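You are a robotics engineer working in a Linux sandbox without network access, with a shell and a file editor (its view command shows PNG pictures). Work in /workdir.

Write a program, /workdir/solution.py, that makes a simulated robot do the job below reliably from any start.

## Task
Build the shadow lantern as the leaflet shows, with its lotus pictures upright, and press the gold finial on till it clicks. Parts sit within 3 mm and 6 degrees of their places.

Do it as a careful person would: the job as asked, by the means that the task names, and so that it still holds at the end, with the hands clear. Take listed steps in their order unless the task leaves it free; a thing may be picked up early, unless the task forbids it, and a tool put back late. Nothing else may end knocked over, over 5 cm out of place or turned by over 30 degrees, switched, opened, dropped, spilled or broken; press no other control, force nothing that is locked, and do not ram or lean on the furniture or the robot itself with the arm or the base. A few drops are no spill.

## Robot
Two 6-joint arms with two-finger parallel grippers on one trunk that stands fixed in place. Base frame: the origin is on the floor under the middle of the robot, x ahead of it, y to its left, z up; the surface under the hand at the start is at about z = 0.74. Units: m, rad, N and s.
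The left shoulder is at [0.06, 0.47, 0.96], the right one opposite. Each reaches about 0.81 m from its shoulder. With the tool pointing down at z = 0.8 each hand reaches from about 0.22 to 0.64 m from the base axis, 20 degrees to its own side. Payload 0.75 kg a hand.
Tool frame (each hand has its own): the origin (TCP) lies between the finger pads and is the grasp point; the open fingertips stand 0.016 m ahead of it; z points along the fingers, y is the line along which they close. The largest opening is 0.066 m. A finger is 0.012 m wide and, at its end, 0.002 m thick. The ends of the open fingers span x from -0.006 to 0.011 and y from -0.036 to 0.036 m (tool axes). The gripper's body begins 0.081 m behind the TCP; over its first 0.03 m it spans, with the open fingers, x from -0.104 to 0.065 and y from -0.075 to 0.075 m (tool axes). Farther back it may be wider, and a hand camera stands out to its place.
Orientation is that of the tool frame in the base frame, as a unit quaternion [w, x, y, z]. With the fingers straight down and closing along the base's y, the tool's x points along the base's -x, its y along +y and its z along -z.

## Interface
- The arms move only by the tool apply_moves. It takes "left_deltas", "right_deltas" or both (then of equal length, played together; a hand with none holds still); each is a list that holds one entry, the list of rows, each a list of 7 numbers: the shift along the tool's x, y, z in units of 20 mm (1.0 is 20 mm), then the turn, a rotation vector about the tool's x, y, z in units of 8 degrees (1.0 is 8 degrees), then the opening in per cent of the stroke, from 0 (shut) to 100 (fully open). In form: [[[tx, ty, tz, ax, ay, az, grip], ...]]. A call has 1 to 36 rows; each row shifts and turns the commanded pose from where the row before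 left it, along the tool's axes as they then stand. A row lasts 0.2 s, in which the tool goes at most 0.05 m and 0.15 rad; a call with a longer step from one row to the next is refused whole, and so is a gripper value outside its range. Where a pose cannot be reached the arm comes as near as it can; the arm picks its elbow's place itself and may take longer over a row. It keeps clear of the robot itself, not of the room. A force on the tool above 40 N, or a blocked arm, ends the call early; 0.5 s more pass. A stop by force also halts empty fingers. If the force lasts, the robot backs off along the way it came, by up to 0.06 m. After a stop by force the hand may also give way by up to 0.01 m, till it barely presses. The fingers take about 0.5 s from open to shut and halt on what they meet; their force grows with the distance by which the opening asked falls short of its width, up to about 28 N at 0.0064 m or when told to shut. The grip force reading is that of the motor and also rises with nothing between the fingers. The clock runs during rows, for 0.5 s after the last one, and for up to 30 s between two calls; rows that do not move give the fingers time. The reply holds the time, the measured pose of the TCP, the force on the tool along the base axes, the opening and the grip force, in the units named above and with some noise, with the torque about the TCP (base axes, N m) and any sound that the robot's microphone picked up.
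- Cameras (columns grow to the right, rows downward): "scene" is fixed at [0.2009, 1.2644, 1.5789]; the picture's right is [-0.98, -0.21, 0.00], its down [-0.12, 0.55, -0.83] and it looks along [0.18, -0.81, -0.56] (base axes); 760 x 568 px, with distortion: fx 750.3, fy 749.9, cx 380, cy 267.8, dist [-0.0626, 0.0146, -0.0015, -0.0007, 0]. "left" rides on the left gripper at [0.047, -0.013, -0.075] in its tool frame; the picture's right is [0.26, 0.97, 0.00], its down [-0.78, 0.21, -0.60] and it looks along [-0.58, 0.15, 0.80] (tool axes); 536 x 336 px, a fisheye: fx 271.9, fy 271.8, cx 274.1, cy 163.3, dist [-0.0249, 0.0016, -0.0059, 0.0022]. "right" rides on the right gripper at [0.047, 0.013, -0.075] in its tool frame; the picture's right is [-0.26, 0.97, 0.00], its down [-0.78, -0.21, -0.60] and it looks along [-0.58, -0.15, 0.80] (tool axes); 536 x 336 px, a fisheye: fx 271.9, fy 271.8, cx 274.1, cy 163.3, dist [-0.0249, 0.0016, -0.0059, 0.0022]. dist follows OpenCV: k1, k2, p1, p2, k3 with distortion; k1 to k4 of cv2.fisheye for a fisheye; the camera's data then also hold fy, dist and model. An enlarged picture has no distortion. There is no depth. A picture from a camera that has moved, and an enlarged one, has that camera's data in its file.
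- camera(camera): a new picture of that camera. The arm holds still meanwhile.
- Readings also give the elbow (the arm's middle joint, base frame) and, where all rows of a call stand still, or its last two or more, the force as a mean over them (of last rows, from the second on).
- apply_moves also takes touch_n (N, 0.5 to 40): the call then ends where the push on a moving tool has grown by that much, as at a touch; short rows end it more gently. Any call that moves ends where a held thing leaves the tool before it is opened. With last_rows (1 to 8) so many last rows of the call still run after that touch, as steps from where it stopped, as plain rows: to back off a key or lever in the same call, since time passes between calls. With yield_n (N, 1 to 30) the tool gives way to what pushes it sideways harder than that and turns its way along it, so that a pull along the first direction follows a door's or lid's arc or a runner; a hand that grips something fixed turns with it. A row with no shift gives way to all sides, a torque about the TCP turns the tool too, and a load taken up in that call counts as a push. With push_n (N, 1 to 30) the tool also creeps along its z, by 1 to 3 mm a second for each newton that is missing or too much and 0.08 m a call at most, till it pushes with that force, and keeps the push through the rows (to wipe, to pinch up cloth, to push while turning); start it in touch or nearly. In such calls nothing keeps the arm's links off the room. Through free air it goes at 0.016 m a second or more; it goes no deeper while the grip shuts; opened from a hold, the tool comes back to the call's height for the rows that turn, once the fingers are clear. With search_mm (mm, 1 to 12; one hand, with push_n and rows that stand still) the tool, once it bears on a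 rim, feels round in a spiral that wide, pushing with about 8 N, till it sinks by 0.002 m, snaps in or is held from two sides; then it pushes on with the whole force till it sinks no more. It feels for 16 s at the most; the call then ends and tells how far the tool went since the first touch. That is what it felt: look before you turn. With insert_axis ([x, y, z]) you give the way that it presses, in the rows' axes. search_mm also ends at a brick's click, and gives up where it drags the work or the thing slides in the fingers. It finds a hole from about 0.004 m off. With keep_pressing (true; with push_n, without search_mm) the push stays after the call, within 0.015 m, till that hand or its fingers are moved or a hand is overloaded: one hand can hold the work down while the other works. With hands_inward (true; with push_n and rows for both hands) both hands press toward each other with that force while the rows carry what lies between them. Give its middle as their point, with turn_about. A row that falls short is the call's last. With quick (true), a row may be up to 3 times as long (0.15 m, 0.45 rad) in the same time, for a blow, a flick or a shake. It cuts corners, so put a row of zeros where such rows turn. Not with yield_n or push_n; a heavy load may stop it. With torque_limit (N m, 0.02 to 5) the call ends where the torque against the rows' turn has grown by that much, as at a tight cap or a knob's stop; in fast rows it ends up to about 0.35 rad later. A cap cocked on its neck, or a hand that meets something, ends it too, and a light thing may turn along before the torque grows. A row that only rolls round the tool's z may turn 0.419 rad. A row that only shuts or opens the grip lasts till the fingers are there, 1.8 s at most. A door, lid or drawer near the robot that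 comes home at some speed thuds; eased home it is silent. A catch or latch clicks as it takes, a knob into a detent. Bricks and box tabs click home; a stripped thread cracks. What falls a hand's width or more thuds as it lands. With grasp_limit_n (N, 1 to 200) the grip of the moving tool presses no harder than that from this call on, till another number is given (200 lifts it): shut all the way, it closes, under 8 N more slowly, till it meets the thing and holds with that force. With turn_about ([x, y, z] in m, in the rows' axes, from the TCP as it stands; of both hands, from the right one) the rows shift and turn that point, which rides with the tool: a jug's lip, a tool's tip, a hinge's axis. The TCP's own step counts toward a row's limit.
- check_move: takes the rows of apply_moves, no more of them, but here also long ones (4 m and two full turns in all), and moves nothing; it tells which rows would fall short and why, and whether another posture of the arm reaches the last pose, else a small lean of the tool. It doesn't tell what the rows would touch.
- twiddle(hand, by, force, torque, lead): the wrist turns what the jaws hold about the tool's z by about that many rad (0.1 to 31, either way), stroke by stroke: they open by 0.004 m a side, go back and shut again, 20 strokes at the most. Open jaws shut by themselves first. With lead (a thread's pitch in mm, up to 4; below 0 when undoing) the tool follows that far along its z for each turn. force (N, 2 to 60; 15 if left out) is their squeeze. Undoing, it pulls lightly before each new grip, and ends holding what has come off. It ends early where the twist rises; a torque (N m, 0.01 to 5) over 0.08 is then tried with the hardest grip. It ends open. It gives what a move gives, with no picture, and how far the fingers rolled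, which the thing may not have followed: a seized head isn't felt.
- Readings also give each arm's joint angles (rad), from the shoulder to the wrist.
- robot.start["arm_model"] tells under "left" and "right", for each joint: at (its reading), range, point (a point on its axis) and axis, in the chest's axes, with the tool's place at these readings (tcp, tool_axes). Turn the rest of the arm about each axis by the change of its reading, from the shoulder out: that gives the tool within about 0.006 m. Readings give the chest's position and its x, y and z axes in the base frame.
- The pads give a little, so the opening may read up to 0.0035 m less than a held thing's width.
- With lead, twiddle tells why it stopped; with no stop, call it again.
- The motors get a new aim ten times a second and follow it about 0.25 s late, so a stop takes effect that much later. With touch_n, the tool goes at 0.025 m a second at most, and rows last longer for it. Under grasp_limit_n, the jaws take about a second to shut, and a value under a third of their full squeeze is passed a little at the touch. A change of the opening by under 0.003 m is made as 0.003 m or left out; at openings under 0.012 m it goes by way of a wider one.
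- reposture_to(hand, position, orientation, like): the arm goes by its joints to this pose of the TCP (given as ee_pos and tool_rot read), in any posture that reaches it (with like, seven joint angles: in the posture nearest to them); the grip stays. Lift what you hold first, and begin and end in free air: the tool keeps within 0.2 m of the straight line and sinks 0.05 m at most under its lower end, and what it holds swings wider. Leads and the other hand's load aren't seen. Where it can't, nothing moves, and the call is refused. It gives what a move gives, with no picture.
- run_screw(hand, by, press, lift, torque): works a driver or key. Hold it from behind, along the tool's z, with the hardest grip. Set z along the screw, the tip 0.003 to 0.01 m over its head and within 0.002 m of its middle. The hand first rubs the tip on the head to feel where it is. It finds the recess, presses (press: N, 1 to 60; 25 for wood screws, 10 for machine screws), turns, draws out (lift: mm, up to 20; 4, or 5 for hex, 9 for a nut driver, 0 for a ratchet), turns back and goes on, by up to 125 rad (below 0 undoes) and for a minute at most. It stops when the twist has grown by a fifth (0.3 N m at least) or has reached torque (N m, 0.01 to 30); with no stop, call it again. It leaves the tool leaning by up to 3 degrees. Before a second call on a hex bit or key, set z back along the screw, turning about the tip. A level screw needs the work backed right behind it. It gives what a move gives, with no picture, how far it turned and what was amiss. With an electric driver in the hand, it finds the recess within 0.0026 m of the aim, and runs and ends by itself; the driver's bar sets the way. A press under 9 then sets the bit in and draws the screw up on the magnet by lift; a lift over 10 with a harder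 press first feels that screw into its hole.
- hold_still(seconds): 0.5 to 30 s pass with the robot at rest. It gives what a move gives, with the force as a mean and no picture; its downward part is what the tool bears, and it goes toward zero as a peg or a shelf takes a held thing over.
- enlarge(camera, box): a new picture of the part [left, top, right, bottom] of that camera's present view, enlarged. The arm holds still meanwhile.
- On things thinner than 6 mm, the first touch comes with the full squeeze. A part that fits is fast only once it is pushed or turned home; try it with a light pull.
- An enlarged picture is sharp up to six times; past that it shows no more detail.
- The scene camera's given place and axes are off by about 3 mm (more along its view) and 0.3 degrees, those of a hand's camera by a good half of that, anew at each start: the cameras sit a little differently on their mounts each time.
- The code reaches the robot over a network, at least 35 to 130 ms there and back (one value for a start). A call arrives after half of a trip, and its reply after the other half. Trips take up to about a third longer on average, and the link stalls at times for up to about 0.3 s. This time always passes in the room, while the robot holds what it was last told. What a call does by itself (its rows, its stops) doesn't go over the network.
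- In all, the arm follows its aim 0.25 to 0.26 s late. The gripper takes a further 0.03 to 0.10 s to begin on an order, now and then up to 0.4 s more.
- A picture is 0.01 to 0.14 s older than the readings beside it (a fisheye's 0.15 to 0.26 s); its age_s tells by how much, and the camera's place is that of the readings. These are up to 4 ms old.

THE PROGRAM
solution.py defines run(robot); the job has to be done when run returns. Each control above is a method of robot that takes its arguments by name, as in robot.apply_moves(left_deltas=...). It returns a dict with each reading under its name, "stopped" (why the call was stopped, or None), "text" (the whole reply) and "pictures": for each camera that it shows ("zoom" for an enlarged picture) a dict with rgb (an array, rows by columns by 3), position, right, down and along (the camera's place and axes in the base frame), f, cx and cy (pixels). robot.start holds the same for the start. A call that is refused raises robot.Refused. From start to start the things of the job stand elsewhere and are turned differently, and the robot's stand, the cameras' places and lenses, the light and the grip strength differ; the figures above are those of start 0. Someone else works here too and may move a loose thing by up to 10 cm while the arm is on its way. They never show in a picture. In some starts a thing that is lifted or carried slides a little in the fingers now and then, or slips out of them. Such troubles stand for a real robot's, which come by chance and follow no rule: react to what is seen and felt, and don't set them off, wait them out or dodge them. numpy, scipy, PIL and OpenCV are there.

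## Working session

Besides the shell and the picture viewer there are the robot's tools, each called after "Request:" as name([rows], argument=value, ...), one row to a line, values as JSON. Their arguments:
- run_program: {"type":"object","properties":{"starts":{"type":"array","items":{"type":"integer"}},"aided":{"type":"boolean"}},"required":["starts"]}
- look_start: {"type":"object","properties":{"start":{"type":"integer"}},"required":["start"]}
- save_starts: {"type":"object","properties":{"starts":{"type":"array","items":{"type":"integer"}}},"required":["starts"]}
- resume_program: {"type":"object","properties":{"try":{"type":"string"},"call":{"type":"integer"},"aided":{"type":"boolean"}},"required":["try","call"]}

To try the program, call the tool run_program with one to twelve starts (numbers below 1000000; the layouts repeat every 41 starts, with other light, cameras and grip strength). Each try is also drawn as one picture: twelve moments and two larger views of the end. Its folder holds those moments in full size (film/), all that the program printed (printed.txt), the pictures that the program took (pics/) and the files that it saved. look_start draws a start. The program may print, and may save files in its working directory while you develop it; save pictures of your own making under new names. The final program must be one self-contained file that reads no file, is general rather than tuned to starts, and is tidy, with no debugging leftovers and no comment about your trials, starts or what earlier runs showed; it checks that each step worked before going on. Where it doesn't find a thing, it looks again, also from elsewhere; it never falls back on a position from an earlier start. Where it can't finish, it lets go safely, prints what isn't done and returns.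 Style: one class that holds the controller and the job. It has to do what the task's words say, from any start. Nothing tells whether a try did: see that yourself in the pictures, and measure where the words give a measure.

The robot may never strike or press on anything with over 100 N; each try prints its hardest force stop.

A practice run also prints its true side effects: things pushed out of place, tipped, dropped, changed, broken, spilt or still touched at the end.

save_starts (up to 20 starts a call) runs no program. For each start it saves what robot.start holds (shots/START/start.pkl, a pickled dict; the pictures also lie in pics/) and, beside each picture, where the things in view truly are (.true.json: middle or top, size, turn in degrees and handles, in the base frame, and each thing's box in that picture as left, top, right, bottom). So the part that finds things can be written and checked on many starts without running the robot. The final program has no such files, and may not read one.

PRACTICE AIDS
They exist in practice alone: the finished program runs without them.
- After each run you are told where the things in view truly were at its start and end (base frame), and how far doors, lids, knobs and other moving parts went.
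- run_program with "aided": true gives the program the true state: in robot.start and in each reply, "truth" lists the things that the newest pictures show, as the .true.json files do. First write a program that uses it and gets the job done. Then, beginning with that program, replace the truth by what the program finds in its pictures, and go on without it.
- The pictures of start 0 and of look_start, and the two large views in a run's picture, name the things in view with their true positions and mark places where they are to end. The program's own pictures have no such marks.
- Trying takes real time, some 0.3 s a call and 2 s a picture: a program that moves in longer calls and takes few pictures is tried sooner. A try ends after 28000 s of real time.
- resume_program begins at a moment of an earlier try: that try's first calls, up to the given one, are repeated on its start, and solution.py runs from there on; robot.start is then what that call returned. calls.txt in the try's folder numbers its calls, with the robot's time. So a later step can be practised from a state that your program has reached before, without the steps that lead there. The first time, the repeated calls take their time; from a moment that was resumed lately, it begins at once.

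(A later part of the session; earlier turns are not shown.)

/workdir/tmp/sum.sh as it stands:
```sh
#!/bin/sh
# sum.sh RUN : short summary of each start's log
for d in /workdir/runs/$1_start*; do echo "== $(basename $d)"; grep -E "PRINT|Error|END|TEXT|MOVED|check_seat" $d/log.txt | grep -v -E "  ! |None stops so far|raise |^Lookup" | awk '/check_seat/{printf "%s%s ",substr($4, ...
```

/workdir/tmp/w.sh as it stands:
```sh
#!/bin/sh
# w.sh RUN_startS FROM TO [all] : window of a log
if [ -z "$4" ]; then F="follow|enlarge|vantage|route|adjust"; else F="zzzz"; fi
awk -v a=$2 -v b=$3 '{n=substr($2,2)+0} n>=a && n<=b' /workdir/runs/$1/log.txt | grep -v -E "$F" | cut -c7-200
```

Request:
run_program(starts=[3,6,14,15,18,19,1,7,12,13], aided=true)

```text
start 3: the program ran to its end; ended at 1574 s after 740 calls; force stops 0; side effects: none; picture: runs/033_start3/film.png
truly, at the start (base frame, m): lantern base middle [0.397, 0.012, 0.799], turned -63.0 degrees; lantern post middle [0.45, 0.372, 0.827], turned -92.0 degrees; lantern post middle [0.448, 0.312, 0.827], turned -92.0 degrees; lantern post middle [0.446, 0.252, 0.827], turned -92.0 degrees; lantern post middle [0.444, 0.192, 0.827], turned -92.0 degrees; lantern roof middle [0.296, 0.409, 0.776], turned -92.0 degrees; lotus panel middle [0.394, -0.206, 0.809], turned -91.0 degrees; lotus panel middle [0.391, -0.338, 0.809], turned -91.0 degrees; lotus panel middle [0.464, -0.208, 0.809], turned -91.0 degrees; lotus panel middle [0.461, -0.34, 0.809], turned -91.0 degrees; battery tea light middle [0.284, -0.397, 0.773], turned 139.0 degrees; battery tea light middle [0.227, -0.004, 0.764], turned -51.0 degrees; shadow drum middle [0.523, -0.325, 0.773], turned 1.0 degrees; lantern finial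 middle [0.403, 0.22, 0.761], turned 45.0 degrees; lantern panel board middle [0.349, -0.271, 0.753], turned -91.0 degrees; lantern post board middle [0.342, 0.286, 0.753], turned -92.0 degrees
truly, at the end (base frame, m): lantern base middle [0.398, 0.011, 0.799], turned -63.0 degrees; lantern post middle [0.471, -0.013, 0.825], turned -64.0 degrees; lantern post middle [0.422, 0.085, 0.825], turned -153.0 degrees; lantern post middle [0.373, -0.063, 0.825], turned -63.0 degrees; lantern post middle [0.324, 0.036, 0.825], turned -153.0 degrees; lantern roof middle [0.397, 0.011, 0.914], turned 118.0 degrees; lotus panel middle [0.349, -0.014, 0.827], turned -63.0 degrees; lotus panel middle [0.446, 0.035, 0.827], turned -64.0 degrees; lotus panel middle [0.373, 0.06, 0.827], turned -153.0 degrees; lotus panel middle [0.422, -0.038, 0.827], turned -153.0 degrees; battery tea light middle [0.385, 0.036, 0.771], turned 40.0 degrees; shadow drum middle [0.398, 0.011, 0.834], turned 13.0 degrees; lantern finial middle [0.397, 0.011, 0.949], turned 169.0 degrees; lantern post board middle [0.342, 0.285, 0.753], turned -92.0 degrees
The lantern is built.

start 6: the program ran to its end; ended at 1861 s after 866 calls; force stops 0; side effects: none; picture: runs/033_start6/film.png
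truly, at the start (base frame, m): lantern base middle [0.397, 0.174, 0.799], turned -91.0 degrees; lantern post middle [0.501, 0.534, 0.827], turned -97.0 degrees; lantern post middle [0.494, 0.474, 0.827], turned -97.0 degrees; lantern post middle [0.487, 0.415, 0.827], turned -97.0 degrees; lantern post middle [0.479, 0.355, 0.827], turned -97.0 degrees; lantern roof middle [0.363, 0.565, 0.776], turned -92.0 degrees; lotus panel middle [0.443, -0.024, 0.809], turned -90.0 degrees; lotus panel middle [0.443, -0.156, 0.809], turned -90.0 degrees; lotus panel middle [0.513, -0.024, 0.809], turned -90.0 degrees; lotus panel middle [0.513, -0.156, 0.809], turned -90.0 degrees; battery tea light middle [0.338, -0.252, 0.764], turned 31.0 degrees; battery tea light middle [0.503, -0.25, 0.764], turned -6.0 degrees; shadow drum middle [0.254, 0.033, 0.774], turned 95.0 degrees; lantern finial middle [0.559, 0.485, 0.751], turned 84.0 degrees; lantern panel board middle [0.4, -0.09, 0.753], turned -90.0 degrees; lantern post board middle [0.386, 0.457, 0.753], turned -97.0 degrees
truly, at the end (base frame, m): lantern base middle [0.399, 0.17, 0.799], turned -91.0 degrees; lantern post middle [0.345, 0.226, 0.825], turned -91.0 degrees; lantern post middle [0.343, 0.116, 0.826], turned 179.0 degrees; lantern post middle [0.453, 0.114, 0.825], turned -91.0 degrees; lantern post middle [0.456, 0.224, 0.825], turned -91.0 degrees; lantern roof middle [0.399, 0.171, 0.915], turned 178.0 degrees; lotus panel middle [0.401, 0.224, 0.827], turned -1.0 degrees; lotus panel middle [0.454, 0.169, 0.827], turned -91.0 degrees; lotus panel middle [0.344, 0.172, 0.827], turned -91.0 degrees; lotus panel middle [0.399, 0.115, 0.827], turned -1.0 degrees; battery tea light middle [0.4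, 0.198, 0.771], turned -40.0 degrees; shadow drum middle [0.399, 0.17, 0.834], turned 92.0 degrees; lantern finial middle [0.399, 0.171, 0.949], turned 15.0 degrees; cake box leaflet middle [0.33, -0.651, 0.873], turned 0.0 degrees; lantern post board middle [0.386, 0.457, 0.753], turned -97.0 degrees
The lantern is built.

start 14: the program ran to its end; ended at 1876 s after 859 calls; force stops 1, the hardest at 48 N; side effects: none; picture: runs/033_start14/film.png
truly, at the start (base frame, m): lantern base middle [0.408, 0.057, 0.799], turned -88.0 degrees; lantern post middle [0.444, 0.391, 0.827], turned -93.0 degrees; lantern post middle [0.441, 0.331, 0.827], turned -93.0 degrees; lantern post middle [0.438, 0.271, 0.827], turned -93.0 degrees; lantern post middle [0.436, 0.211, 0.827], turned -93.0 degrees; lantern roof middle [0.294, 0.446, 0.776], turned -41.0 degrees; lotus panel middle [0.394, -0.173, 0.809], turned -96.0 degrees; lotus panel middle [0.379, -0.304, 0.809], turned -96.0 degrees; lotus panel middle [0.464, -0.18, 0.809], turned -96.0 degrees; lotus panel middle [0.449, -0.312, 0.809], turned -96.0 degrees; battery tea light middle [0.221, 0.026, 0.764], turned -30.0 degrees; battery tea light middle [0.223, -0.37, 0.764], turned -20.0 degrees; shadow drum middle [0.22, -0.141, 0.778], turned -25.0 degrees; lantern finial middle [0.202, -0.055, 0.751], turned -149.0 degrees; lantern post board middle [0.335, 0.306, 0.753], turned -93.0 degrees; lantern panel board middle [0.344, -0.233, 0.753], turned -96.0 degrees
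truly, at the end (base frame, m): lantern base middle [0.447, 0.079, 0.799], turned -80.0 degrees; lantern post middle [0.513, 0.034, 0.826], turned -80.0 degrees; lantern post middle [0.402, 0.015, 0.825], turned -170.0 degrees; lantern post middle [0.494, 0.143, 0.826], turned -80.0 degrees; lantern post middle [0.383, 0.124, 0.825], turned -170.0 degrees; lantern roof middle [0.456, 0.081, 0.922], turned 100.0 degrees; lotus panel middle [0.393, 0.07, 0.827], turned -80.0 degrees; lotus panel middle [0.457, 0.025, 0.827], turned 10.0 degrees; lotus panel middle [0.438, 0.133, 0.827], turned 10.0 degrees; lotus panel middle [0.504, 0.088, 0.827], turned -80.0 degrees; battery tea light middle [0.441, 0.106, 0.771], turned 63.0 degrees; shadow drum middle [0.447, 0.079, 0.834], turned -136.0 degrees; lantern finial middle [0.18, -0.068, 0.751], turned 31.0 degrees; lantern post board middle [0.335, 0.306, 0.753], turned -93.0 degrees
Trying again, since there is no way to bring the finial 1 to its place.
Trying again, since the right hand missed the finial 1.
Trying again, since the right arm was stopped: stopped in row 1 (right hand): the arm was blocked (arm near the robot's body); the commanded pose is now the measured one.
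Trying again, since the right hand missed the finial 1.
Trying again, since the right arm was stopped: stopped in row 9 (right hand): the force on the tool passed its limit at 48 N (the readings are from after the stop); the commanded pose is now the measured one.
Trying again, since there is no way to bring the finial 1 to its place.
Trying again, since there is no way to bring the finial 1 to its place.
Trying again, since there is no way to bring the finial 1 to its place.
Trying again, since there is no way to bring the finial 1 to its place.
Giving up, since the finial 1 could not be put in its place.
Not in place: finial.

start 15: the program ran to its end; ended at 2161 s after 1025 calls; force stops 0; side effects: none; picture: runs/033_start15/film.png
truly, at the start (base frame, m): lantern base middle [0.5, 0.085, 0.799], turned -72.0 degrees; lantern post middle [0.557, 0.429, 0.827], turned -96.0 degrees; lantern post middle [0.551, 0.369, 0.827], turned -96.0 degrees; lantern post middle [0.546, 0.309, 0.827], turned -96.0 degrees; lantern post middle [0.54, 0.25, 0.827], turned -96.0 degrees; lantern roof middle [0.441, 0.435, 0.776], turned 7.0 degrees; lotus panel middle [0.473, -0.139, 0.809], turned -87.0 degrees; lotus panel middle [0.481, -0.271, 0.809], turned -87.0 degrees; lotus panel middle [0.543, -0.135, 0.809], turned -87.0 degrees; lotus panel middle [0.551, -0.266, 0.809], turned -87.0 degrees; battery tea light middle [0.627, -0.201, 0.755], turned -90.0 degrees; battery tea light middle [0.346, -0.385, 0.755], turned 9.0 degrees; shadow drum middle [0.38, -0.169, 0.778], turned -69.0 degrees; lantern finial middle [0.32, 0.131, 0.751], turned -109.0 degrees; lantern panel board middle [0.434, -0.207, 0.753], turned -87.0 degrees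; lantern post board middle [0.444, 0.35, 0.753], turned -96.0 degrees
truly, at the end (base frame, m): lantern base middle [0.494, 0.09, 0.799], turned -74.0 degrees; lantern post middle [0.562, 0.052, 0.825], turned -74.0 degrees; lantern post middle [0.456, 0.022, 0.825], turned -164.0 degrees; lantern post middle [0.531, 0.158, 0.825], turned -164.0 degrees; lantern post middle [0.425, 0.127, 0.825], turned -164.0 degrees; lantern roof middle [0.494, 0.089, 0.915], turned -73.0 degrees; lotus panel middle [0.441, 0.074, 0.827], turned -74.0 degrees; lotus panel middle [0.509, 0.037, 0.827], turned -164.0 degrees; lotus panel middle [0.478, 0.142, 0.827], turned 16.0 degrees; battery tea light middle [0.501, 0.064, 0.771], turned 98.0 degrees; shadow drum middle [0.493, 0.09, 0.834], turned 50.0 degrees; lantern finial middle [0.494, 0.089, 0.949], turned 138.0 degrees; cake box leaflet middle [0.38, -0.751, 0.873], turned 0.0 degrees
The lantern is built.

start 18: the program ran to its end; ended at 1623 s after 771 calls; force stops 0; side effects: none; picture: runs/033_start18/film.png
truly, at the start (base frame, m): lantern base middle [0.453, 0.118, 0.799], turned -74.0 degrees; lantern post middle [0.547, 0.499, 0.827], turned -89.0 degrees; lantern post middle [0.547, 0.439, 0.827], turned -89.0 degrees; lantern post middle [0.548, 0.379, 0.827], turned -89.0 degrees; lantern post middle [0.549, 0.319, 0.827], turned -89.0 degrees; lantern roof middle [0.401, 0.392, 0.776], turned 170.0 degrees; lotus panel middle [0.466, -0.092, 0.809], turned -86.0 degrees; lotus panel middle [0.475, -0.223, 0.809], turned -86.0 degrees; lotus panel middle [0.536, -0.087, 0.809], turned -86.0 degrees; lotus panel middle [0.545, -0.219, 0.809], turned -86.0 degrees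; battery tea light middle [0.32, 0.023, 0.764], turned -112.0 degrees; battery tea light middle [0.628, -0.113, 0.764], turned -4.0 degrees; shadow drum middle [0.352, -0.24, 0.778], turned 91.0 degrees; lantern finial middle [0.495, 0.556, 0.751], turned 149.0 degrees; lantern panel board middle [0.427, -0.16, 0.753], turned -86.0 degrees; lantern post board middle [0.443, 0.408, 0.753], turned -89.0 degrees
truly, at the end (base frame, m): lantern base middle [0.453, 0.118, 0.799], turned -74.0 degrees; lantern post middle [0.521, 0.08, 0.825], turned -74.0 degrees; lantern post middle [0.415, 0.05, 0.825], turned -164.0 degrees; lantern post middle [0.49, 0.186, 0.825], turned -163.0 degrees; lantern post middle [0.385, 0.156, 0.825], turned -164.0 degrees; lantern roof middle [0.453, 0.117, 0.914], turned 106.0 degrees; lotus panel middle [0.4, 0.102, 0.827], turned -74.0 degrees; lotus panel middle [0.468, 0.065, 0.827], turned -164.0 degrees; lotus panel middle [0.505, 0.133, 0.827], turned -74.0 degrees; battery tea light middle [0.46, 0.092, 0.771], turned -108.0 degrees; battery tea light middle [0.446, 0.143, 0.771], turned 74.0 degrees; shadow drum middle [0.453, 0.118, 0.834], turned -151.0 degrees; lantern finial middle [0.453, 0.117, 0.949], turned 109.0 degrees; cake box leaflet middle [0.38, -0.701, 0.873], turned 0.0 degrees; lantern post board middle [0.443, 0.408, 0.753], turned -89.0 degrees
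The lantern is built.

start 19: the program ran to its end; ended at 1743 s after 837 calls; force stops 0; side effects: none; picture: runs/033_start19/film.png
truly, at the start (base frame, m): lantern base middle [0.361, 0.024, 0.799], turned -96.0 degrees; lantern post middle [0.462, 0.405, 0.827], turned -93.0 degrees; lantern post middle [0.459, 0.345, 0.827], turned -93.0 degrees; lantern post middle [0.456, 0.285, 0.827], turned -93.0 degrees; lantern post middle [0.453, 0.225, 0.827], turned -93.0 degrees; lantern roof middle [0.3, 0.468, 0.775], turned 10.0 degrees; lotus panel middle [0.395, -0.155, 0.809], turned -88.0 degrees; lotus panel middle [0.398, -0.287, 0.809], turned -88.0 degrees; lotus panel middle [0.465, -0.153, 0.809], turned -88.0 degrees; lotus panel middle [0.468, -0.285, 0.809], turned -88.0 degrees; battery tea light middle [0.259, -0.409, 0.764], turned -176.0 degrees; battery tea light middle [0.522, -0.305, 0.764], turned 175.0 degrees; shadow drum middle [0.343, -0.132, 0.778], turned 89.0 degrees; lantern finial middle [0.356, 0.175, 0.753], turned -82.0 degrees; lantern panel board middle [0.353, -0.222, 0.753], turned -88.0 degrees; lantern post board middle [0.353, 0.32, 0.753], turned -93.0 degrees
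truly, at the end (base frame, m): lantern base middle [0.36, 0.022, 0.799], turned -96.0 degrees; lantern post middle [0.41, -0.037, 0.825], turned -95.0 degrees; lantern post middle [0.42, 0.072, 0.825], turned -96.0 degrees; lantern post middle [0.3, -0.027, 0.825], turned 175.0 degrees; lantern post middle [0.31, 0.083, 0.825], turned 174.0 degrees; lantern roof middle [0.36, 0.023, 0.915], turned -5.0 degrees; lotus panel middle [0.305, 0.027, 0.827], turned -95.0 degrees; lotus panel middle [0.415, 0.017, 0.827], turned -95.0 degrees; lotus panel middle [0.365, 0.077, 0.827], turned -5.0 degrees; lotus panel middle [0.355, -0.033, 0.827], turned 175.0 degrees; shadow drum middle [0.36, 0.022, 0.834], turned 129.0 degrees; lantern finial middle [0.36, 0.022, 0.949], turned -180.0 degrees; lantern post board middle [0.353, 0.32, 0.753], turned -93.0 degrees
The lantern is built.

start 1: the program ran to its end; ended at 1448 s after 712 calls; force stops 0; side effects: none; picture: runs/033_start1/film.png
truly, at the start (base frame, m): lantern base middle [0.388, -0.009, 0.799], turned -95.0 degrees; lantern post middle [0.452, 0.328, 0.827], turned -93.0 degrees; lantern post middle [0.448, 0.268, 0.827], turned -93.0 degrees; lantern post middle [0.445, 0.208, 0.827], turned -93.0 degrees; lantern post middle [0.441, 0.149, 0.827], turned -93.0 degrees; lantern roof middle [0.276, 0.365, 0.776], turned 30.0 degrees; lotus panel middle [0.371, -0.235, 0.809], turned -91.0 degrees; lotus panel middle [0.369, -0.367, 0.809], turned -91.0 degrees; lotus panel middle [0.441, -0.236, 0.809], turned -91.0 degrees; lotus panel middle [0.439, -0.368, 0.809], turned -91.0 degrees; battery tea light middle [0.559, -0.34, 0.764], turned 67.0 degrees; battery tea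 light middle [0.335, -0.172, 0.773], turned 40.0 degrees; shadow drum middle [0.217, -0.223, 0.778], turned 167.0 degrees; lantern finial middle [0.222, -0.003, 0.751], turned -122.0 degrees; lantern panel board middle [0.327, -0.3, 0.753], turned -91.0 degrees; lantern post board middle [0.342, 0.244, 0.753], turned -93.0 degrees
truly, at the end (base frame, m): lantern base middle [0.389, -0.009, 0.799], turned -95.0 degrees; lantern post middle [0.448, 0.041, 0.825], turned -95.0 degrees; lantern post middle [0.439, -0.069, 0.825], turned -5.0 degrees; lantern post middle [0.338, 0.05, 0.825], turned 175.0 degrees; lantern post middle [0.329, -0.06, 0.825], turned 176.0 degrees; lantern roof middle [0.388, -0.01, 0.914], turned -95.0 degrees; lotus panel middle [0.393, 0.045, 0.827], turned 175.0 degrees; lotus panel middle [0.444, -0.014, 0.827], turned -95.0 degrees; lotus panel middle [0.384, -0.064, 0.827], turned 175.0 degrees; lotus panel middle [0.334, -0.005, 0.827], turned -95.0 degrees; battery tea light middle [0.391, 0.017, 0.771], turned -150.0 degrees; shadow drum middle [0.389, -0.009, 0.834], turned 54.0 degrees; lantern finial middle [0.388, -0.01, 0.949], turned 116.0 degrees; lantern panel board middle [0.327, -0.3, 0.753], turned -91.0 degrees
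The lantern is built.

start 7: the program ran to its end; ended at 2078 s after 968 calls; force stops 0; side effects: none; picture: runs/033_start7/film.png
truly, at the start (base frame, m): lantern base middle [0.462, 0.0, 0.799], turned -86.0 degrees; lantern post middle [0.561, 0.368, 0.827], turned -90.0 degrees; lantern post middle [0.561, 0.308, 0.827], turned -90.0 degrees; lantern post middle [0.562, 0.248, 0.827], turned -90.0 degrees; lantern post middle [0.562, 0.188, 0.827], turned -90.0 degrees; lantern roof middle [0.388, 0.346, 0.776], turned -131.0 degrees; lotus panel middle [0.492, -0.22, 0.809], turned -90.0 degrees; lotus panel middle [0.492, -0.352, 0.809], turned -90.0 degrees; lotus panel middle [0.562, -0.22, 0.809], turned -90.0 degrees; lotus panel middle [0.562, -0.352, 0.809], turned -90.0 degrees; battery tea light middle [0.38, -0.115, 0.755], turned 180.0 degrees; battery tea light middle [0.397, -0.45, 0.764], turned -126.0 degrees; shadow drum middle [0.627, -0.311, 0.773], turned -159.0 degrees; lantern finial middle [0.454, 0.109, 0.751], turned 167.0 degrees; cake box leaflet middle [0.38, -0.851, 0.873], turned 0.0 degrees
truly, at the end (base frame, m): lantern base middle [0.458, -0.002, 0.799], turned -86.0 degrees; lantern post middle [0.517, -0.053, 0.825], turned -86.0 degrees; lantern post middle [0.509, 0.056, 0.825], turned -176.0 degrees; lantern post middle [0.399, 0.048, 0.825], turned -176.0 degrees; lantern post middle [0.407, -0.061, 0.825], turned -176.0 degrees; lantern roof middle [0.459, -0.003, 0.914], turned 4.0 degrees; lotus panel middle [0.403, -0.006, 0.827], turned -85.0 degrees; lotus panel middle [0.512, 0.001, 0.827], turned -86.0 degrees; lotus panel middle [0.453, 0.053, 0.827], turned -176.0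 degrees; lotus panel middle [0.461, -0.057, 0.827], turned -176.0 degrees; lantern finial middle [0.459, -0.003, 0.949], turned -1.0 degrees
Trying again, since the panel 3 does not go into its place.
The lantern is built.

start 12: the program ran to its end; ended at 1648 s after 794 calls; force stops 0; side effects: none; picture: runs/033_start12/film.png
truly, at the start (base frame, m): lantern base middle [0.388, 0.127, 0.799], turned -84.0 degrees; lantern post middle [0.457, 0.476, 0.827], turned -91.0 degrees; lantern post middle [0.456, 0.416, 0.827], turned -91.0 degrees; lantern post middle [0.455, 0.356, 0.827], turned -91.0 degrees; lantern post middle [0.454, 0.296, 0.827], turned -91.0 degrees; lantern roof middle [0.269, 0.486, 0.776], turned 94.0 degrees; lotus panel middle [0.388, -0.049, 0.809], turned -91.0 degrees; lotus panel middle [0.386, -0.181, 0.809], turned -91.0 degrees; lotus panel middle [0.458, -0.05, 0.809], turned -91.0 degrees; lotus panel middle [0.456, -0.182, 0.809], turned -91.0 degrees; battery tea light middle [0.232, 0.05, 0.755], turned -1.0 degrees; battery tea light middle [0.538, -0.149, 0.755], turned 87.0 degrees; shadow drum middle [0.229, -0.052, 0.778], turned -78.0 degrees; lantern finial middle [0.336, 0.313, 0.761], turned -108.0 degrees; lantern panel board middle [0.344, -0.114, 0.753], turned -91.0 degrees; lantern post board middle [0.35, 0.388, 0.753], turned -91.0 degrees
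truly, at the end (base frame, m): lantern base middle [0.388, 0.126, 0.799], turned -85.0 degrees; lantern post middle [0.448, 0.076, 0.825], turned -174.0 degrees; lantern post middle [0.338, 0.066, 0.825], turned -174.0 degrees; lantern post middle [0.438, 0.186, 0.825], turned -84.0 degrees; lantern post middle [0.328, 0.176, 0.825], turned -174.0 degrees; lantern roof middle [0.389, 0.125, 0.914], turned 96.0 degrees; lotus panel middle [0.334, 0.12, 0.827], turned -85.0 degrees; lotus panel middle [0.393, 0.07, 0.827], turned -174.0 degrees; lotus panel middle [0.383, 0.18, 0.827], turned 6.0 degrees; lotus panel middle [0.442, 0.131, 0.827], turned -85.0 degrees; battery tea light middle [0.39, 0.099, 0.771], turned -169.0 degrees; battery tea light middle [0.386, 0.152, 0.771], turned -52.0 degrees; shadow drum middle [0.388, 0.126, 0.834], turned -88.0 degrees; lantern finial middle [0.389, 0.125, 0.949], turned 159.0 degrees; cake box leaflet middle [0.28, -0.701, 0.873], turned 0.0 degrees; lantern post board middle [0.35, 0.388, 0.753], turned -91.0 degrees
The lantern is built.

start 13: the program ran to its end; ended at 2042 s after 964 calls; force stops 0; side effects: none; picture: runs/033_start13/film.png
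truly, at the start (base frame, m): lantern base middle [0.493, 0.073, 0.799], turned -99.0 degrees; lantern post middle [0.524, 0.445, 0.827], turned -87.0 degrees; lantern post middle [0.526, 0.385, 0.827], turned -87.0 degrees; lantern post middle [0.529, 0.325, 0.827], turned -87.0 degrees; lantern post middle [0.532, 0.265, 0.827], turned -87.0 degrees; lantern roof middle [0.416, 0.444, 0.776], turned -83.0 degrees; lotus panel middle [0.485, -0.107, 0.809], turned -86.0 degrees; lotus panel middle [0.494, -0.239, 0.809], turned -86.0 degrees; lotus panel middle [0.555, -0.103, 0.809], turned -86.0 degrees; lotus panel middle [0.564, -0.234, 0.809], turned -86.0 degrees; battery tea light middle [0.321, -0.024, 0.755], turned -175.0 degrees; battery tea light middle [0.316, -0.335, 0.764], turned 165.0 degrees; shadow drum middle [0.308, 0.05, 0.768], turned 90.0 degrees; lantern finial middle [0.305, 0.231, 0.761], turned 136.0 degrees; lantern panel board middle [0.447, -0.176, 0.753], turned -86.0 degrees; lantern post board middle [0.423, 0.35, 0.753], turned -87.0 degrees
truly, at the end (base frame, m): lantern base middle [0.49, 0.079, 0.799], turned -100.0 degrees; lantern post middle [0.533, 0.011, 0.826], turned -10.0 degrees; lantern post middle [0.555, 0.126, 0.826], turned -10.0 degrees; lantern post middle [0.425, 0.032, 0.826], turned -100.0 degrees; lantern post middle [0.445, 0.142, 0.825], turned -100.0 degrees; lantern roof middle [0.416, 0.444, 0.776], turned -83.0 degrees; lotus panel middle [0.431, 0.233, 0.752], turned -1.0 degrees; lotus panel middle [0.543, 0.071, 0.832], turned -102.0 degrees; lotus panel middle [0.555, -0.103, 0.809], turned -86.0 degrees; lotus panel middle [0.479, 0.021, 0.827], turned -11.0 degrees; battery tea light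 middle [0.495, 0.105, 0.772], turned -33.0 degrees; battery tea light middle [0.484, 0.053, 0.772], turned -42.0 degrees; shadow drum middle [0.49, 0.079, 0.834], turned 110.0 degrees; lantern finial middle [0.305, 0.231, 0.761], turned 136.0 degrees; lantern post board middle [0.423, 0.35, 0.753], turned -87.0 degrees; cake box leaflet middle [0.38, -0.751, 0.873], turned 0.0 degrees
Trying again, since the panel 1 was not seen clearly.
Trying again, since the panel 1 was not seen clearly.
Trying again, since the panel 1 was not seen clearly.
Trying again, since the panel 1 was not seen clearly.
Trying again, since the panel 1 was not seen clearly.
Trying again, since the panel 1 was not seen clearly.
Trying again, since the panel 1 was not seen clearly.
Trying again, since the panel 1 was not seen clearly.
Giving up, since the panel 1 could not be put in its place.
Not in place: panel, panel, roof, finial.
```

```bash
cd /workdir; tmp/sum.sh 033 | cut -c1-170
```

```text
== 033_start1
te te dr po po po po pa pa pa pa ro 
 1626 #700     TEXT apply_moves None heard: snap
fi 
 1645 #712 PRINT The lantern is built.
 1645 #712 END {'calls': 712, 'views': 191, 'robot_s': 1504.8136184215546} cpu 114 rss 226
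== 033_start12
te te dr po po po po pa pa pa pa ro 
 1891 #782     TEXT apply_moves None heard: snap
fi 
 1910 #794 PRINT The lantern is built.
 1910 #794 END {'calls': 794, 'views': 226, 'robot_s': 1745.8663911819458} cpu 132 rss 274
== 033_start13
te te dr po po po po pa pa-BAD@#589 
 1711 #697    MOVED lantern base [-4.  6.  0.] -1.0
pa 
 2006 #802  PRINT Trying again, since the panel 1 was not seen clearly.
 2078 #823  PRINT Trying again, since the panel 1 was not seen clearly.
 2146 #844  PRINT Trying again, since the panel 1 was not seen clearly.
 2212 #865  PRINT Trying again, since the panel 1 was not seen clearly.
 2282 #886  PRINT Trying again, since the panel 1 was not seen clearly.
 2347 #907  PRINT Trying again, since the panel 1 was not seen clearly.
 2424 #929  PRINT Trying again, since the panel 1 was not seen clearly.
 2496 #950  PRINT Trying again, since the panel 1 was not seen clearly.
 2496 #950 ! install LookupError the panel 1 could not be put in its place
 2496 #950 PRINT Giving up, since the panel 1 could not be put in its place.
 2530 #964 PRINT Not in place: panel, panel, roof, finial.
 2530 #964 END {'calls': 964, 'views': 267, 'robot_s': 2308.3315675258636} cpu 190 rss 227
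== 033_start14
te te dr po po po po pa pa pa pa ro 
 1730 #695  PRINT Trying again, since there is no way to bring the finial 1 to its place.
 1804 #726  PRINT Trying again, since the right hand missed the finial 1.
 1807 #730    TEXT apply_moves stopped in row 1 (right hand): the arm was blocked (arm near the robot's body); the commanded pose is now the measured 
 1807 #730  PRINT Trying again, since the right arm was stopped: stopped in row 1 (right hand): the arm was blocked (arm near the robot's body); the c
 1869 #761  PRINT Trying again, since the right hand missed the finial 1.
 1899 #775     MOVED lantern panel board [-6.  7.  0.] -1.0
 1907 #779     MOVED lantern base [39. 22.  0.] 8.0
 1907 #779     TEXT apply_moves stopped in row 9 (right hand): the force on the tool passed its limit at 48 N (the readings are from after the stop); 
 1907 #779  PRINT Trying again, since the right arm was stopped: stopped in row 9 (right hand): the force on the tool passed its limit at 48 N (the re
 1955 #800  PRINT Trying again, since there is no way to bring the finial 1 to its place.
 1999 #818  PRINT Trying again, since there is no way to bring the finial 1 to its place.
 2030 #832  PRINT Trying again, since there is no way to bring the finial 1 to its place.
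 2079 #854  PRINT Trying again, since there is no way to bring the finial 1 to its place.
 2079 #854 ! install LookupError the finial 1 could not be put in its place
 2079 #854 PRINT Giving up, since the finial 1 could not be put in its place.
 2086 #859 PRINT Not in place: finial.
 2086 #859 END {'calls': 859, 'views': 235, 'robot_s': 1857.8631012439728} cpu 194 rss 238
== 033_start15
te 
  392 #137     MOVED lantern base [-4.  5.  0.] -2.0
  447 #159    MOVED lantern panel board [-33.  -2.   0.] 0.0
te dr po po po po pa pa pa pa ro 
 2628 #1013     TEXT apply_moves None heard: snap
fi 
 2645 #1025 PRINT The lantern is built.
 2645 #1025 END {'calls': 1025, 'views': 275, 'robot_s': 2443.282504796982} cpu 174 rss 227
== 033_start18
te 
  441 #157    MOVED lantern panel board [-32.  -6.   0.] 0.0
te dr po po po po pa pa pa pa ro 
 1864 #759     TEXT apply_moves None heard: snap
fi 
 1881 #771 PRINT The lantern is built.
 1881 #771 END {'calls': 771, 'views': 209, 'robot_s': 1730.1343052387238} cpu 121 rss 226
== 033_start19
te te dr po po po po pa pa pa pa ro 
 2078 #825     TEXT apply_moves None heard: snap
fi 
 2096 #837 PRINT The lantern is built.
 2096 #837 END {'calls': 837, 'views': 222, 'robot_s': 1915.8071348667145} cpu 145 rss 238
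== 033_start3
te te dr po po po po pa pa pa pa ro 
 1847 #728     TEXT apply_moves None heard: snap
fi 
 1863 #740 PRINT The lantern is built.
 1863 #740 END {'calls': 740, 'views': 192, 'robot_s': 1681.6846332550049} cpu 147 rss 227
== 033_start6
te te dr 
  782 #313      MOVED lantern base [ 2. -4.  0.] 0.0
po po po po pa pa pa pa ro 
 2072 #854     TEXT apply_moves None heard: snap
fi 
 2090 #866 PRINT The lantern is built.
 2090 #866 END {'calls': 866, 'views': 228, 'robot_s': 1916.2699670791626} cpu 143 rss 238
== 033_start7
te te dr po po po po 
 1378 #543  PRINT Trying again, since the panel 3 does not go into its place.
 1389 #547    MOVED lantern base [-4. -1.  0.] 0.0
pa pa pa pa ro 
 2479 #956     TEXT apply_moves None heard: snap
fi 
 2498 #968 PRINT The lantern is built.
 2498 #968 END {'calls': 968, 'views': 236, 'robot_s': 2315.287227153778} cpu 150 rss 228
```

```bash
cd /workdir; tmp/w.sh 033_start13 540 830 | cut -c1-190 | head -150
```

```text
#541  plan panel 4 panel -> rec cost 1.3 left panel tool z [0.7, -0.11, -0.71] 
#541  > place left rec
#549    locate [v151,v152,v153] list5 -> 0.495  cpu 0.9
#549    locate [v151,v152,v153] [panel 4] -> 0.942  
#549     agree panel 4 0.94 ['v151', 'v152', 'v153']
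#549     agree base 0.49 ['v151', 'v152', 'v153']
#549   sight_load left panel -> True inhand [87.9  0.5 86.1] ax[-40.6  -0.3] rel [ -2.1   3.8 157.7] ax[-0.2  0.2] base [489.8  72.2 740. ]  yaw -98.92 mine-true [-3.4 -0.8  0.2] tilt 0 cpu 
#552   settle left T[ 482.2   17.9 1030.4] -> None miss [ 0.4 -0.4 -0.7] 
#557    wiggle left -> None push 0.8 
#560   lower left T[482.2  17.9 997.4] -> True  
#562    locate [v154,v155] list5 -> 0.355  cpu 0.5
#562    locate [v154,v155] [panel 4] -> 0.886  
#562     agree panel 4 0.87 ['v154', 'v155']
#562     agree base 0.35 ['v154', 'v155']
#562   sight_load left panel -> False inhand [87.9  0.5 86.1] ax[-40.6  -0.3] rel [ -1.1  -0.2 105. ] ax[0.2 0. ] base [489.8  72.2 740. ]  yaw -98.92 mine-true [-4.6 -1.2 -0.5] tilt 1 cpu 1
#567    locate [v156,v157,v158] list5 -> 0.465  cpu 0.9
#567    locate [v156,v157,v158] [panel 4] -> 0.834  
#567     agree panel 4 0.81 ['v156', 'v157', 'v158']
#567     agree base 0.47 ['v156', 'v157', 'v158']
#567   sight_load left panel -> True inhand [86.2  1.  88.2] ax[-39.8  -0.5] rel [  1.4   0.3 103.1] ax[-0.9 -0.3] base [489.7  72.1 740. ]  yaw -98.93 mine-true [-3.4 -0.3 -0.4] tilt 1 cpu 
#574   lower left T[482.1  17.7 914.4] -> True  
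#576    locate [v159,v160] list5 -> 0.582  cpu 0.6
#576    locate [v159,v160] [panel 4] -> 0.874  
#576     agree panel 4 0.90 ['v159', 'v160']
#576     agree base 0.58 ['v159', 'v160']
#576   sight_load left panel -> True inhand [87.1  0.9 87.1] ax[-40.2  -0.5] rel [ 0.4 -1.3 24.9] ax[-0.7 -0.1] base [489.8  72.  740. ]  yaw -98.73 mine-true [-3.2 -0.7 -0.6] tilt 1 cpu 1.3
#577   release left -> None w 19.8  
#581   locate [v161,v162] [panel 4] -> 0.393  
#589   locate [v163,v164,v165] [panel 4] -> 0.729  
#589  check_seat panel 4 panel -> False TRUEREL[56.7 -0.1 87. ] mine-true [-2.6  0.6 -0.6] tilt 1 cpu 1.0
#593   locate [v166,v167] [panel 4] -> 0.856  
#593  examine panel 4 list5 -> True [481.1  13.8 768. ] ax[-0.2  0.6] mine-true [-3.1 -2.6  0.1] tilt 1 cpu 0.6
#593  is_screened panel 4 panel board -> False  
#593  > pick panel 4 panel
#593   plan panel 4 panel -> rec cost 1.0 left panel tool z [0.7, -0.11, -0.71] 
#597    locate [v168] [panel 4] -> 0.886  
#597   still_there left panel 4 -> True  
#600   settle left T[504.6  10.9 905.7] -> None miss [-0.1  0.7 -0.4] 
#604   settle left T[504.6  10.8 887.1] -> None miss [-0.5  0.8 -1. ] 
#606   grip left panel 4 -> None w 2.9 [100.2  -0.8  66.1] ax[-40.6  -0. ] 
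#608  plan panel 4 panel -> rec cost 0.5 left panel tool z [0.7, -0.11, -0.71] 
#608  > place left rec
#615    locate [v169,v170,v171] list5 -> 0.514  cpu 0.9
#615    locate [v169,v170,v171] [panel 4] -> 0.933  
#615     agree panel 4 0.93 ['v169', 'v170', 'v171']
#615     agree base 0.50 ['v169', 'v170', 'v171']
#615   sight_load left panel -> True inhand [100.6  -0.3  65.6] ax[-40.6  -0.1] rel [ -3.1   4.7 153.7] ax[-0.  -0.2] base [489.   70.8 740. ]  yaw -99.57 mine-true [-3.4 -0.5  0.1] tilt 0 c
#621   settle left T[ 504.    12.8 1024.9] -> None miss [0.8 0.7 7.8] 
#644   lower left T[504.   12.8 991.9] -> True  
#646    locate [v172,v173] list5 -> 0.535  cpu 0.6
#646    locate [v172,v173] [panel 4] -> 0.895  
#646     agree panel 4 0.89 ['v172', 'v173']
#646     agree base 0.54 ['v172', 'v173']
#646   sight_load left panel -> True inhand [101.1  -0.5  65.6] ax[-40.5   0.1] rel [ -0.5   0.4 105.9] ax[-0.   0.2] base [488.4  70.7 740. ]  yaw -99.53 mine-true [-4.1 -0.9  0.3] tilt 0 c
#656    wiggle left -> None push 5.3 
#656   lower left T[503.5  12.7 884.9] -> True  
#658    locate [v174,v175] list5 -> 0.127  cpu 0.7
#658    locate [v174,v175] [panel 4] -> 0.875  
#658     agree panel 4 0.92 ['v174', 'v175']
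#658     agree base 0.22 ['v174', 'v175']
#658   sight_load left panel -> False inhand [100.6  -0.3  65.6] ax[-40.6  -0.1] rel [ 1.4 -0.3  2.6] ax[-0.3  0.2] base [488.4  70.7 740. ]  yaw -99.53 mine-true [-2.7 -0.9  0. ] tilt 1 cpu
#663    locate [v176,v177,v178] list5 -> 0.31  cpu 1.1
#663    locate [v176,v177,v178] [panel 4] -> 0.816  
#663     agree panel 4 0.86 ['v176', 'v177', 'v178']
#663     agree base 0.30 ['v176', 'v177', 'v178']
#663   sight_load left panel -> False inhand [100.6  -0.3  65.6] ax[-40.6  -0.1] rel [1.6 0.  1.5] ax[-0.5  0.1] base [488.4  70.7 740. ]  yaw -99.53 mine-true [-2.6 -0.7 -0. ] tilt 1 cpu 2.
#669    locate [v179,v180,v181] list5 -> 0.474  cpu 1.1
#669    locate [v179,v180,v181] [panel 4] -> 0.823  
#669     agree panel 4 0.76 ['v179', 'v180', 'v181']
#669     agree base 0.50 ['v179', 'v180', 'v181']
#669   sight_load left panel -> True inhand [99.1 -0.4 67.4] ax[-39.9   0.3] rel [  0.9  -3.5 145.3] ax[-0.2 -0.1] base [487.6  75.  740. ]  yaw -99.86 mine-true [-2.8 -0.9  0.7] tilt 0 cpu 
#672   settle left T[ 501.9   16.4 1024.7] -> None miss [ 0.6  0.4 -0.4] 
#677   lower left T[501.9  16.4 991.7] -> True  
#679    locate [v182,v183] list5 -> 0.467  cpu 0.6
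#679    locate [v182,v183] [panel 4] -> 0.871  
#679     agree panel 4 0.89 ['v182', 'v183']
#679     agree base 0.48 ['v182', 'v183']
#679   sight_load left panel -> True inhand [99.9 -0.4 67.5] ax[-40.2   0. ] rel [-0.2 -0.2 98.7] ax[ 0.5 -0.4] base [487.  75. 740.] ax[ yaw -100.25 mine-true [-3.6 -0.8  0.2] tilt 1 cpu 1.
#688   lower left T[500.9  16.4 884.7] -> True  
#690    locate [v184,v185] list5 -> 0.381  cpu 0.7
#690    locate [v184,v185] [panel 4] -> 0.92  
#690     agree panel 4 0.92 ['v184', 'v185']
#690     agree base 0.38 ['v184', 'v185']
#690   sight_load left panel -> False inhand [99.1 -0.4 67.4] ax[-39.9   0.3] rel [ 0.3 -1.2  2. ] ax[-0.1  0.1] base [487.  75. 740.] ax[ yaw -100.25 mine-true [-2.8 -1.1  0.4] tilt 0 cpu 1
#696    locate [v186,v187,v188] list5 -> 0.323  cpu 1.1
#696    locate [v186,v187,v188] [panel 4] -> 0.881  
#696     agree panel 4 0.84 ['v186', 'v187', 'v188']
#696     agree base 0.34 ['v186', 'v187', 'v188']
#696   sight_load left panel -> False inhand [99.1 -0.4 67.4] ax[-39.9   0.3] rel [ 0.7 -1.   1.4] ax[-0.3 -0.1] base [487.  75. 740.] ax[ yaw -100.25 mine-true [-2.7 -1.2  0.8] tilt 0 cpu 3
#697    MOVED lantern base [-4.  6.  0.] -1.0
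#702    locate [v189,v190,v191] list5 -> 0.574  cpu 1.0
#702    locate [v189,v190,v191] [panel 4] -> 0.809  
#702     agree panel 4 0.83 ['v189', 'v190', 'v191']
#702     agree base 0.57 ['v189', 'v190', 'v191']
#702   sight_load left panel -> True inhand [99.4 -0.5 68.7] ax[-39.7   0.3] rel [  0.   -3.3 146.8] ax[ 0.2 -0.1] base [485.6  77.7 740. ]  yaw -100.19 mine-true [-3.5 -0.8  0.3] tilt 0 cpu
#704   settle left T[ 499.6   19.2 1025.7] -> None miss [ 0.6  0.2 -0.7] 
#708   lower left T[499.6  19.2 992.7] -> True  
#710    locate [v192,v193] list5 -> 0.57  cpu 0.6
#710    locate [v192,v193] [panel 4] -> 0.891  
#710     agree panel 4 0.88 ['v192', 'v193']
#710     agree base 0.55 ['v192', 'v193']
#710   sight_load left panel -> True inhand [99.8 -0.5 69.1] ax[-39.6   0.2] rel [ -1.2  -0.3 105. ] ax[-0.  -0.4] base [485.7  77.6 740. ]  yaw -100.07 mine-true [-3.2 -1.  -0.6] tilt 1 cpu
#720   lower left T[499.9  19.2 885.7] -> True  
#722    locate [v194,v195] list5 -> 0.249  cpu 0.7
#722    locate [v194,v195] [panel 4] -> 0.875  
#722     agree panel 4 0.89 ['v194', 'v195']
#722     agree base 0.25 ['v194', 'v195']
#722   sight_load left panel -> False inhand [99.4 -0.5 68.7] ax[-39.7   0.3] rel [ 1.5 -1.8  1.1] ax[-0.4  0.1] base [485.7  77.6 740. ]  yaw -100.07 mine-true [-3.1 -1.4 -0.4] tilt 1 cpu 1
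#728    locate [v196,v197,v198] list5 -> 0.503  cpu 1.2
#728    locate [v196,v197,v198] [panel 4] -> 0.715  
#728     agree panel 4 0.65 ['v196', 'v197', 'v198']
#728     agree base 0.47 ['v196', 'v197', 'v198']
#728   sight_load left panel -> True inhand [99.7 -0.3 67.2] ax[-39.8  -0.2] rel [ 1.6 -0.8  0.8] ax[-0.4 -0.4] base [485.2  77.7 740. ]  yaw -100.12 mine-true [-3.4 -0.9  0.2] tilt 0 cpu 3.
#729   release left -> None w 19.8  
#733   locate [v199,v200] [panel 4] -> 0.735  
#733  check_seat panel 4 panel -> True TRUEREL[58.9  0.2 87. ] mine-true [-4.4  2.5 -0.6] tilt 3 
#733 CHECKPOINT 
#733 install -> None  cpu 35.8
#733 > install panel
#738   locate [v201,v202] [panel 1] -> 0.886  
#738  examine panel 1 list5 -> True [ 483.8 -107.6  749.4] ax[-1.9 -0.2] mine-true [-3.2 -0.9 -0.5] tilt 2 cpu 0.6
#738  > pick panel 1 panel
#738   plan panel 1 panel -> rec cost 2.9 right hand tool z [-0.35, 0.61, -0.71] 
#742    locate [v203] [panel 1] -> 0.889  
#742   still_there right panel 1 -> True  
#744   settle right T[ 482.8 -156.7  879.2] -> None miss [ 0.3 -0.3  1. ] 
#746   settle right T[ 483.4 -156.6  862.2] -> None miss [ 1.  -0.2 -0.2] 
#748   grip right panel 1 -> None w 2.9 [-44.4  -1.  114.3] ax[40.5 -0. ] 
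#750  plan panel 1 panel -> rec cost 2.3 right hand tool z [-0.35, 0.61, -0.71] 
#750  > hand_over right rec
#757    locate [v204,v205,v206] [panel 1] -> 0.924  cpu 0.5
#757     agree panel 1 0.78 ['v204', 'v205', 'v206']
#757   sight_load right None -> True inhand [-46.8  -0.4 113.8] ax[40.6  0.1] mine-true [-3.  -2.5 -1.3] tilt 0 cpu 1.0
#764   settle left T[ 299.7 -100.9  977. ] -> None miss [-0.5  0.7  0.5] 
#766   grip left panel 1 -> None w 2.9 [ 59.8  -0.3 102.8] ax[-28.6  -0.1] 
#767   release right -> None w 19.8  
#769  plan panel 1 panel -> rec cost 0.5 left panel tool z [0.49, -0.09, -0.87] 
#769  > place left rec
#777    locate [v207,v208,v209] list5 -> 0.464  cpu 0.9
#777    locate [v207,v208,v209] [panel 1] -> 0.934  
#777     agree panel 1 0.87 ['v207', 'v208', 'v209']
#777     agree base 0.48 ['v207', 'v208', 'v209']
#777   sight_load left panel -> True inhand [ 60.4   0.  100.2] ax[-28.6  -0.1] rel [ -1.9   3.9 151.8] ax[ 0.1 -0.4] base [489.   80.7 740. ]  yaw -97.39 mine-true [-4.2 -0.1  0.3] tilt 0 c
#783   settle left T[ 498.5  135.1 1024.3] -> None miss [1.  0.1 0.3] 
#789   lower left T[498.5 135.1 991.3] -> True  
#791    locate [v210,v211] list5 -> 0.331  cpu 0.6
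#791    locate [v210,v211] [panel 1] -> 0.943  
#791     agree panel 1 0.93 ['v210', 'v211']
#791     agree base 0.33 ['v210', 'v211']
#791   sight_load left panel -> False inhand [ 60.4   0.  100.2] ax[-28.6  -0.1] rel [  0.6  -0.7 106.6] ax[-0.1  0.2] base [489.   80.7 740. ]  yaw -97.39 mine-true [-4.5 -0.4  1.1] tilt 0 
```

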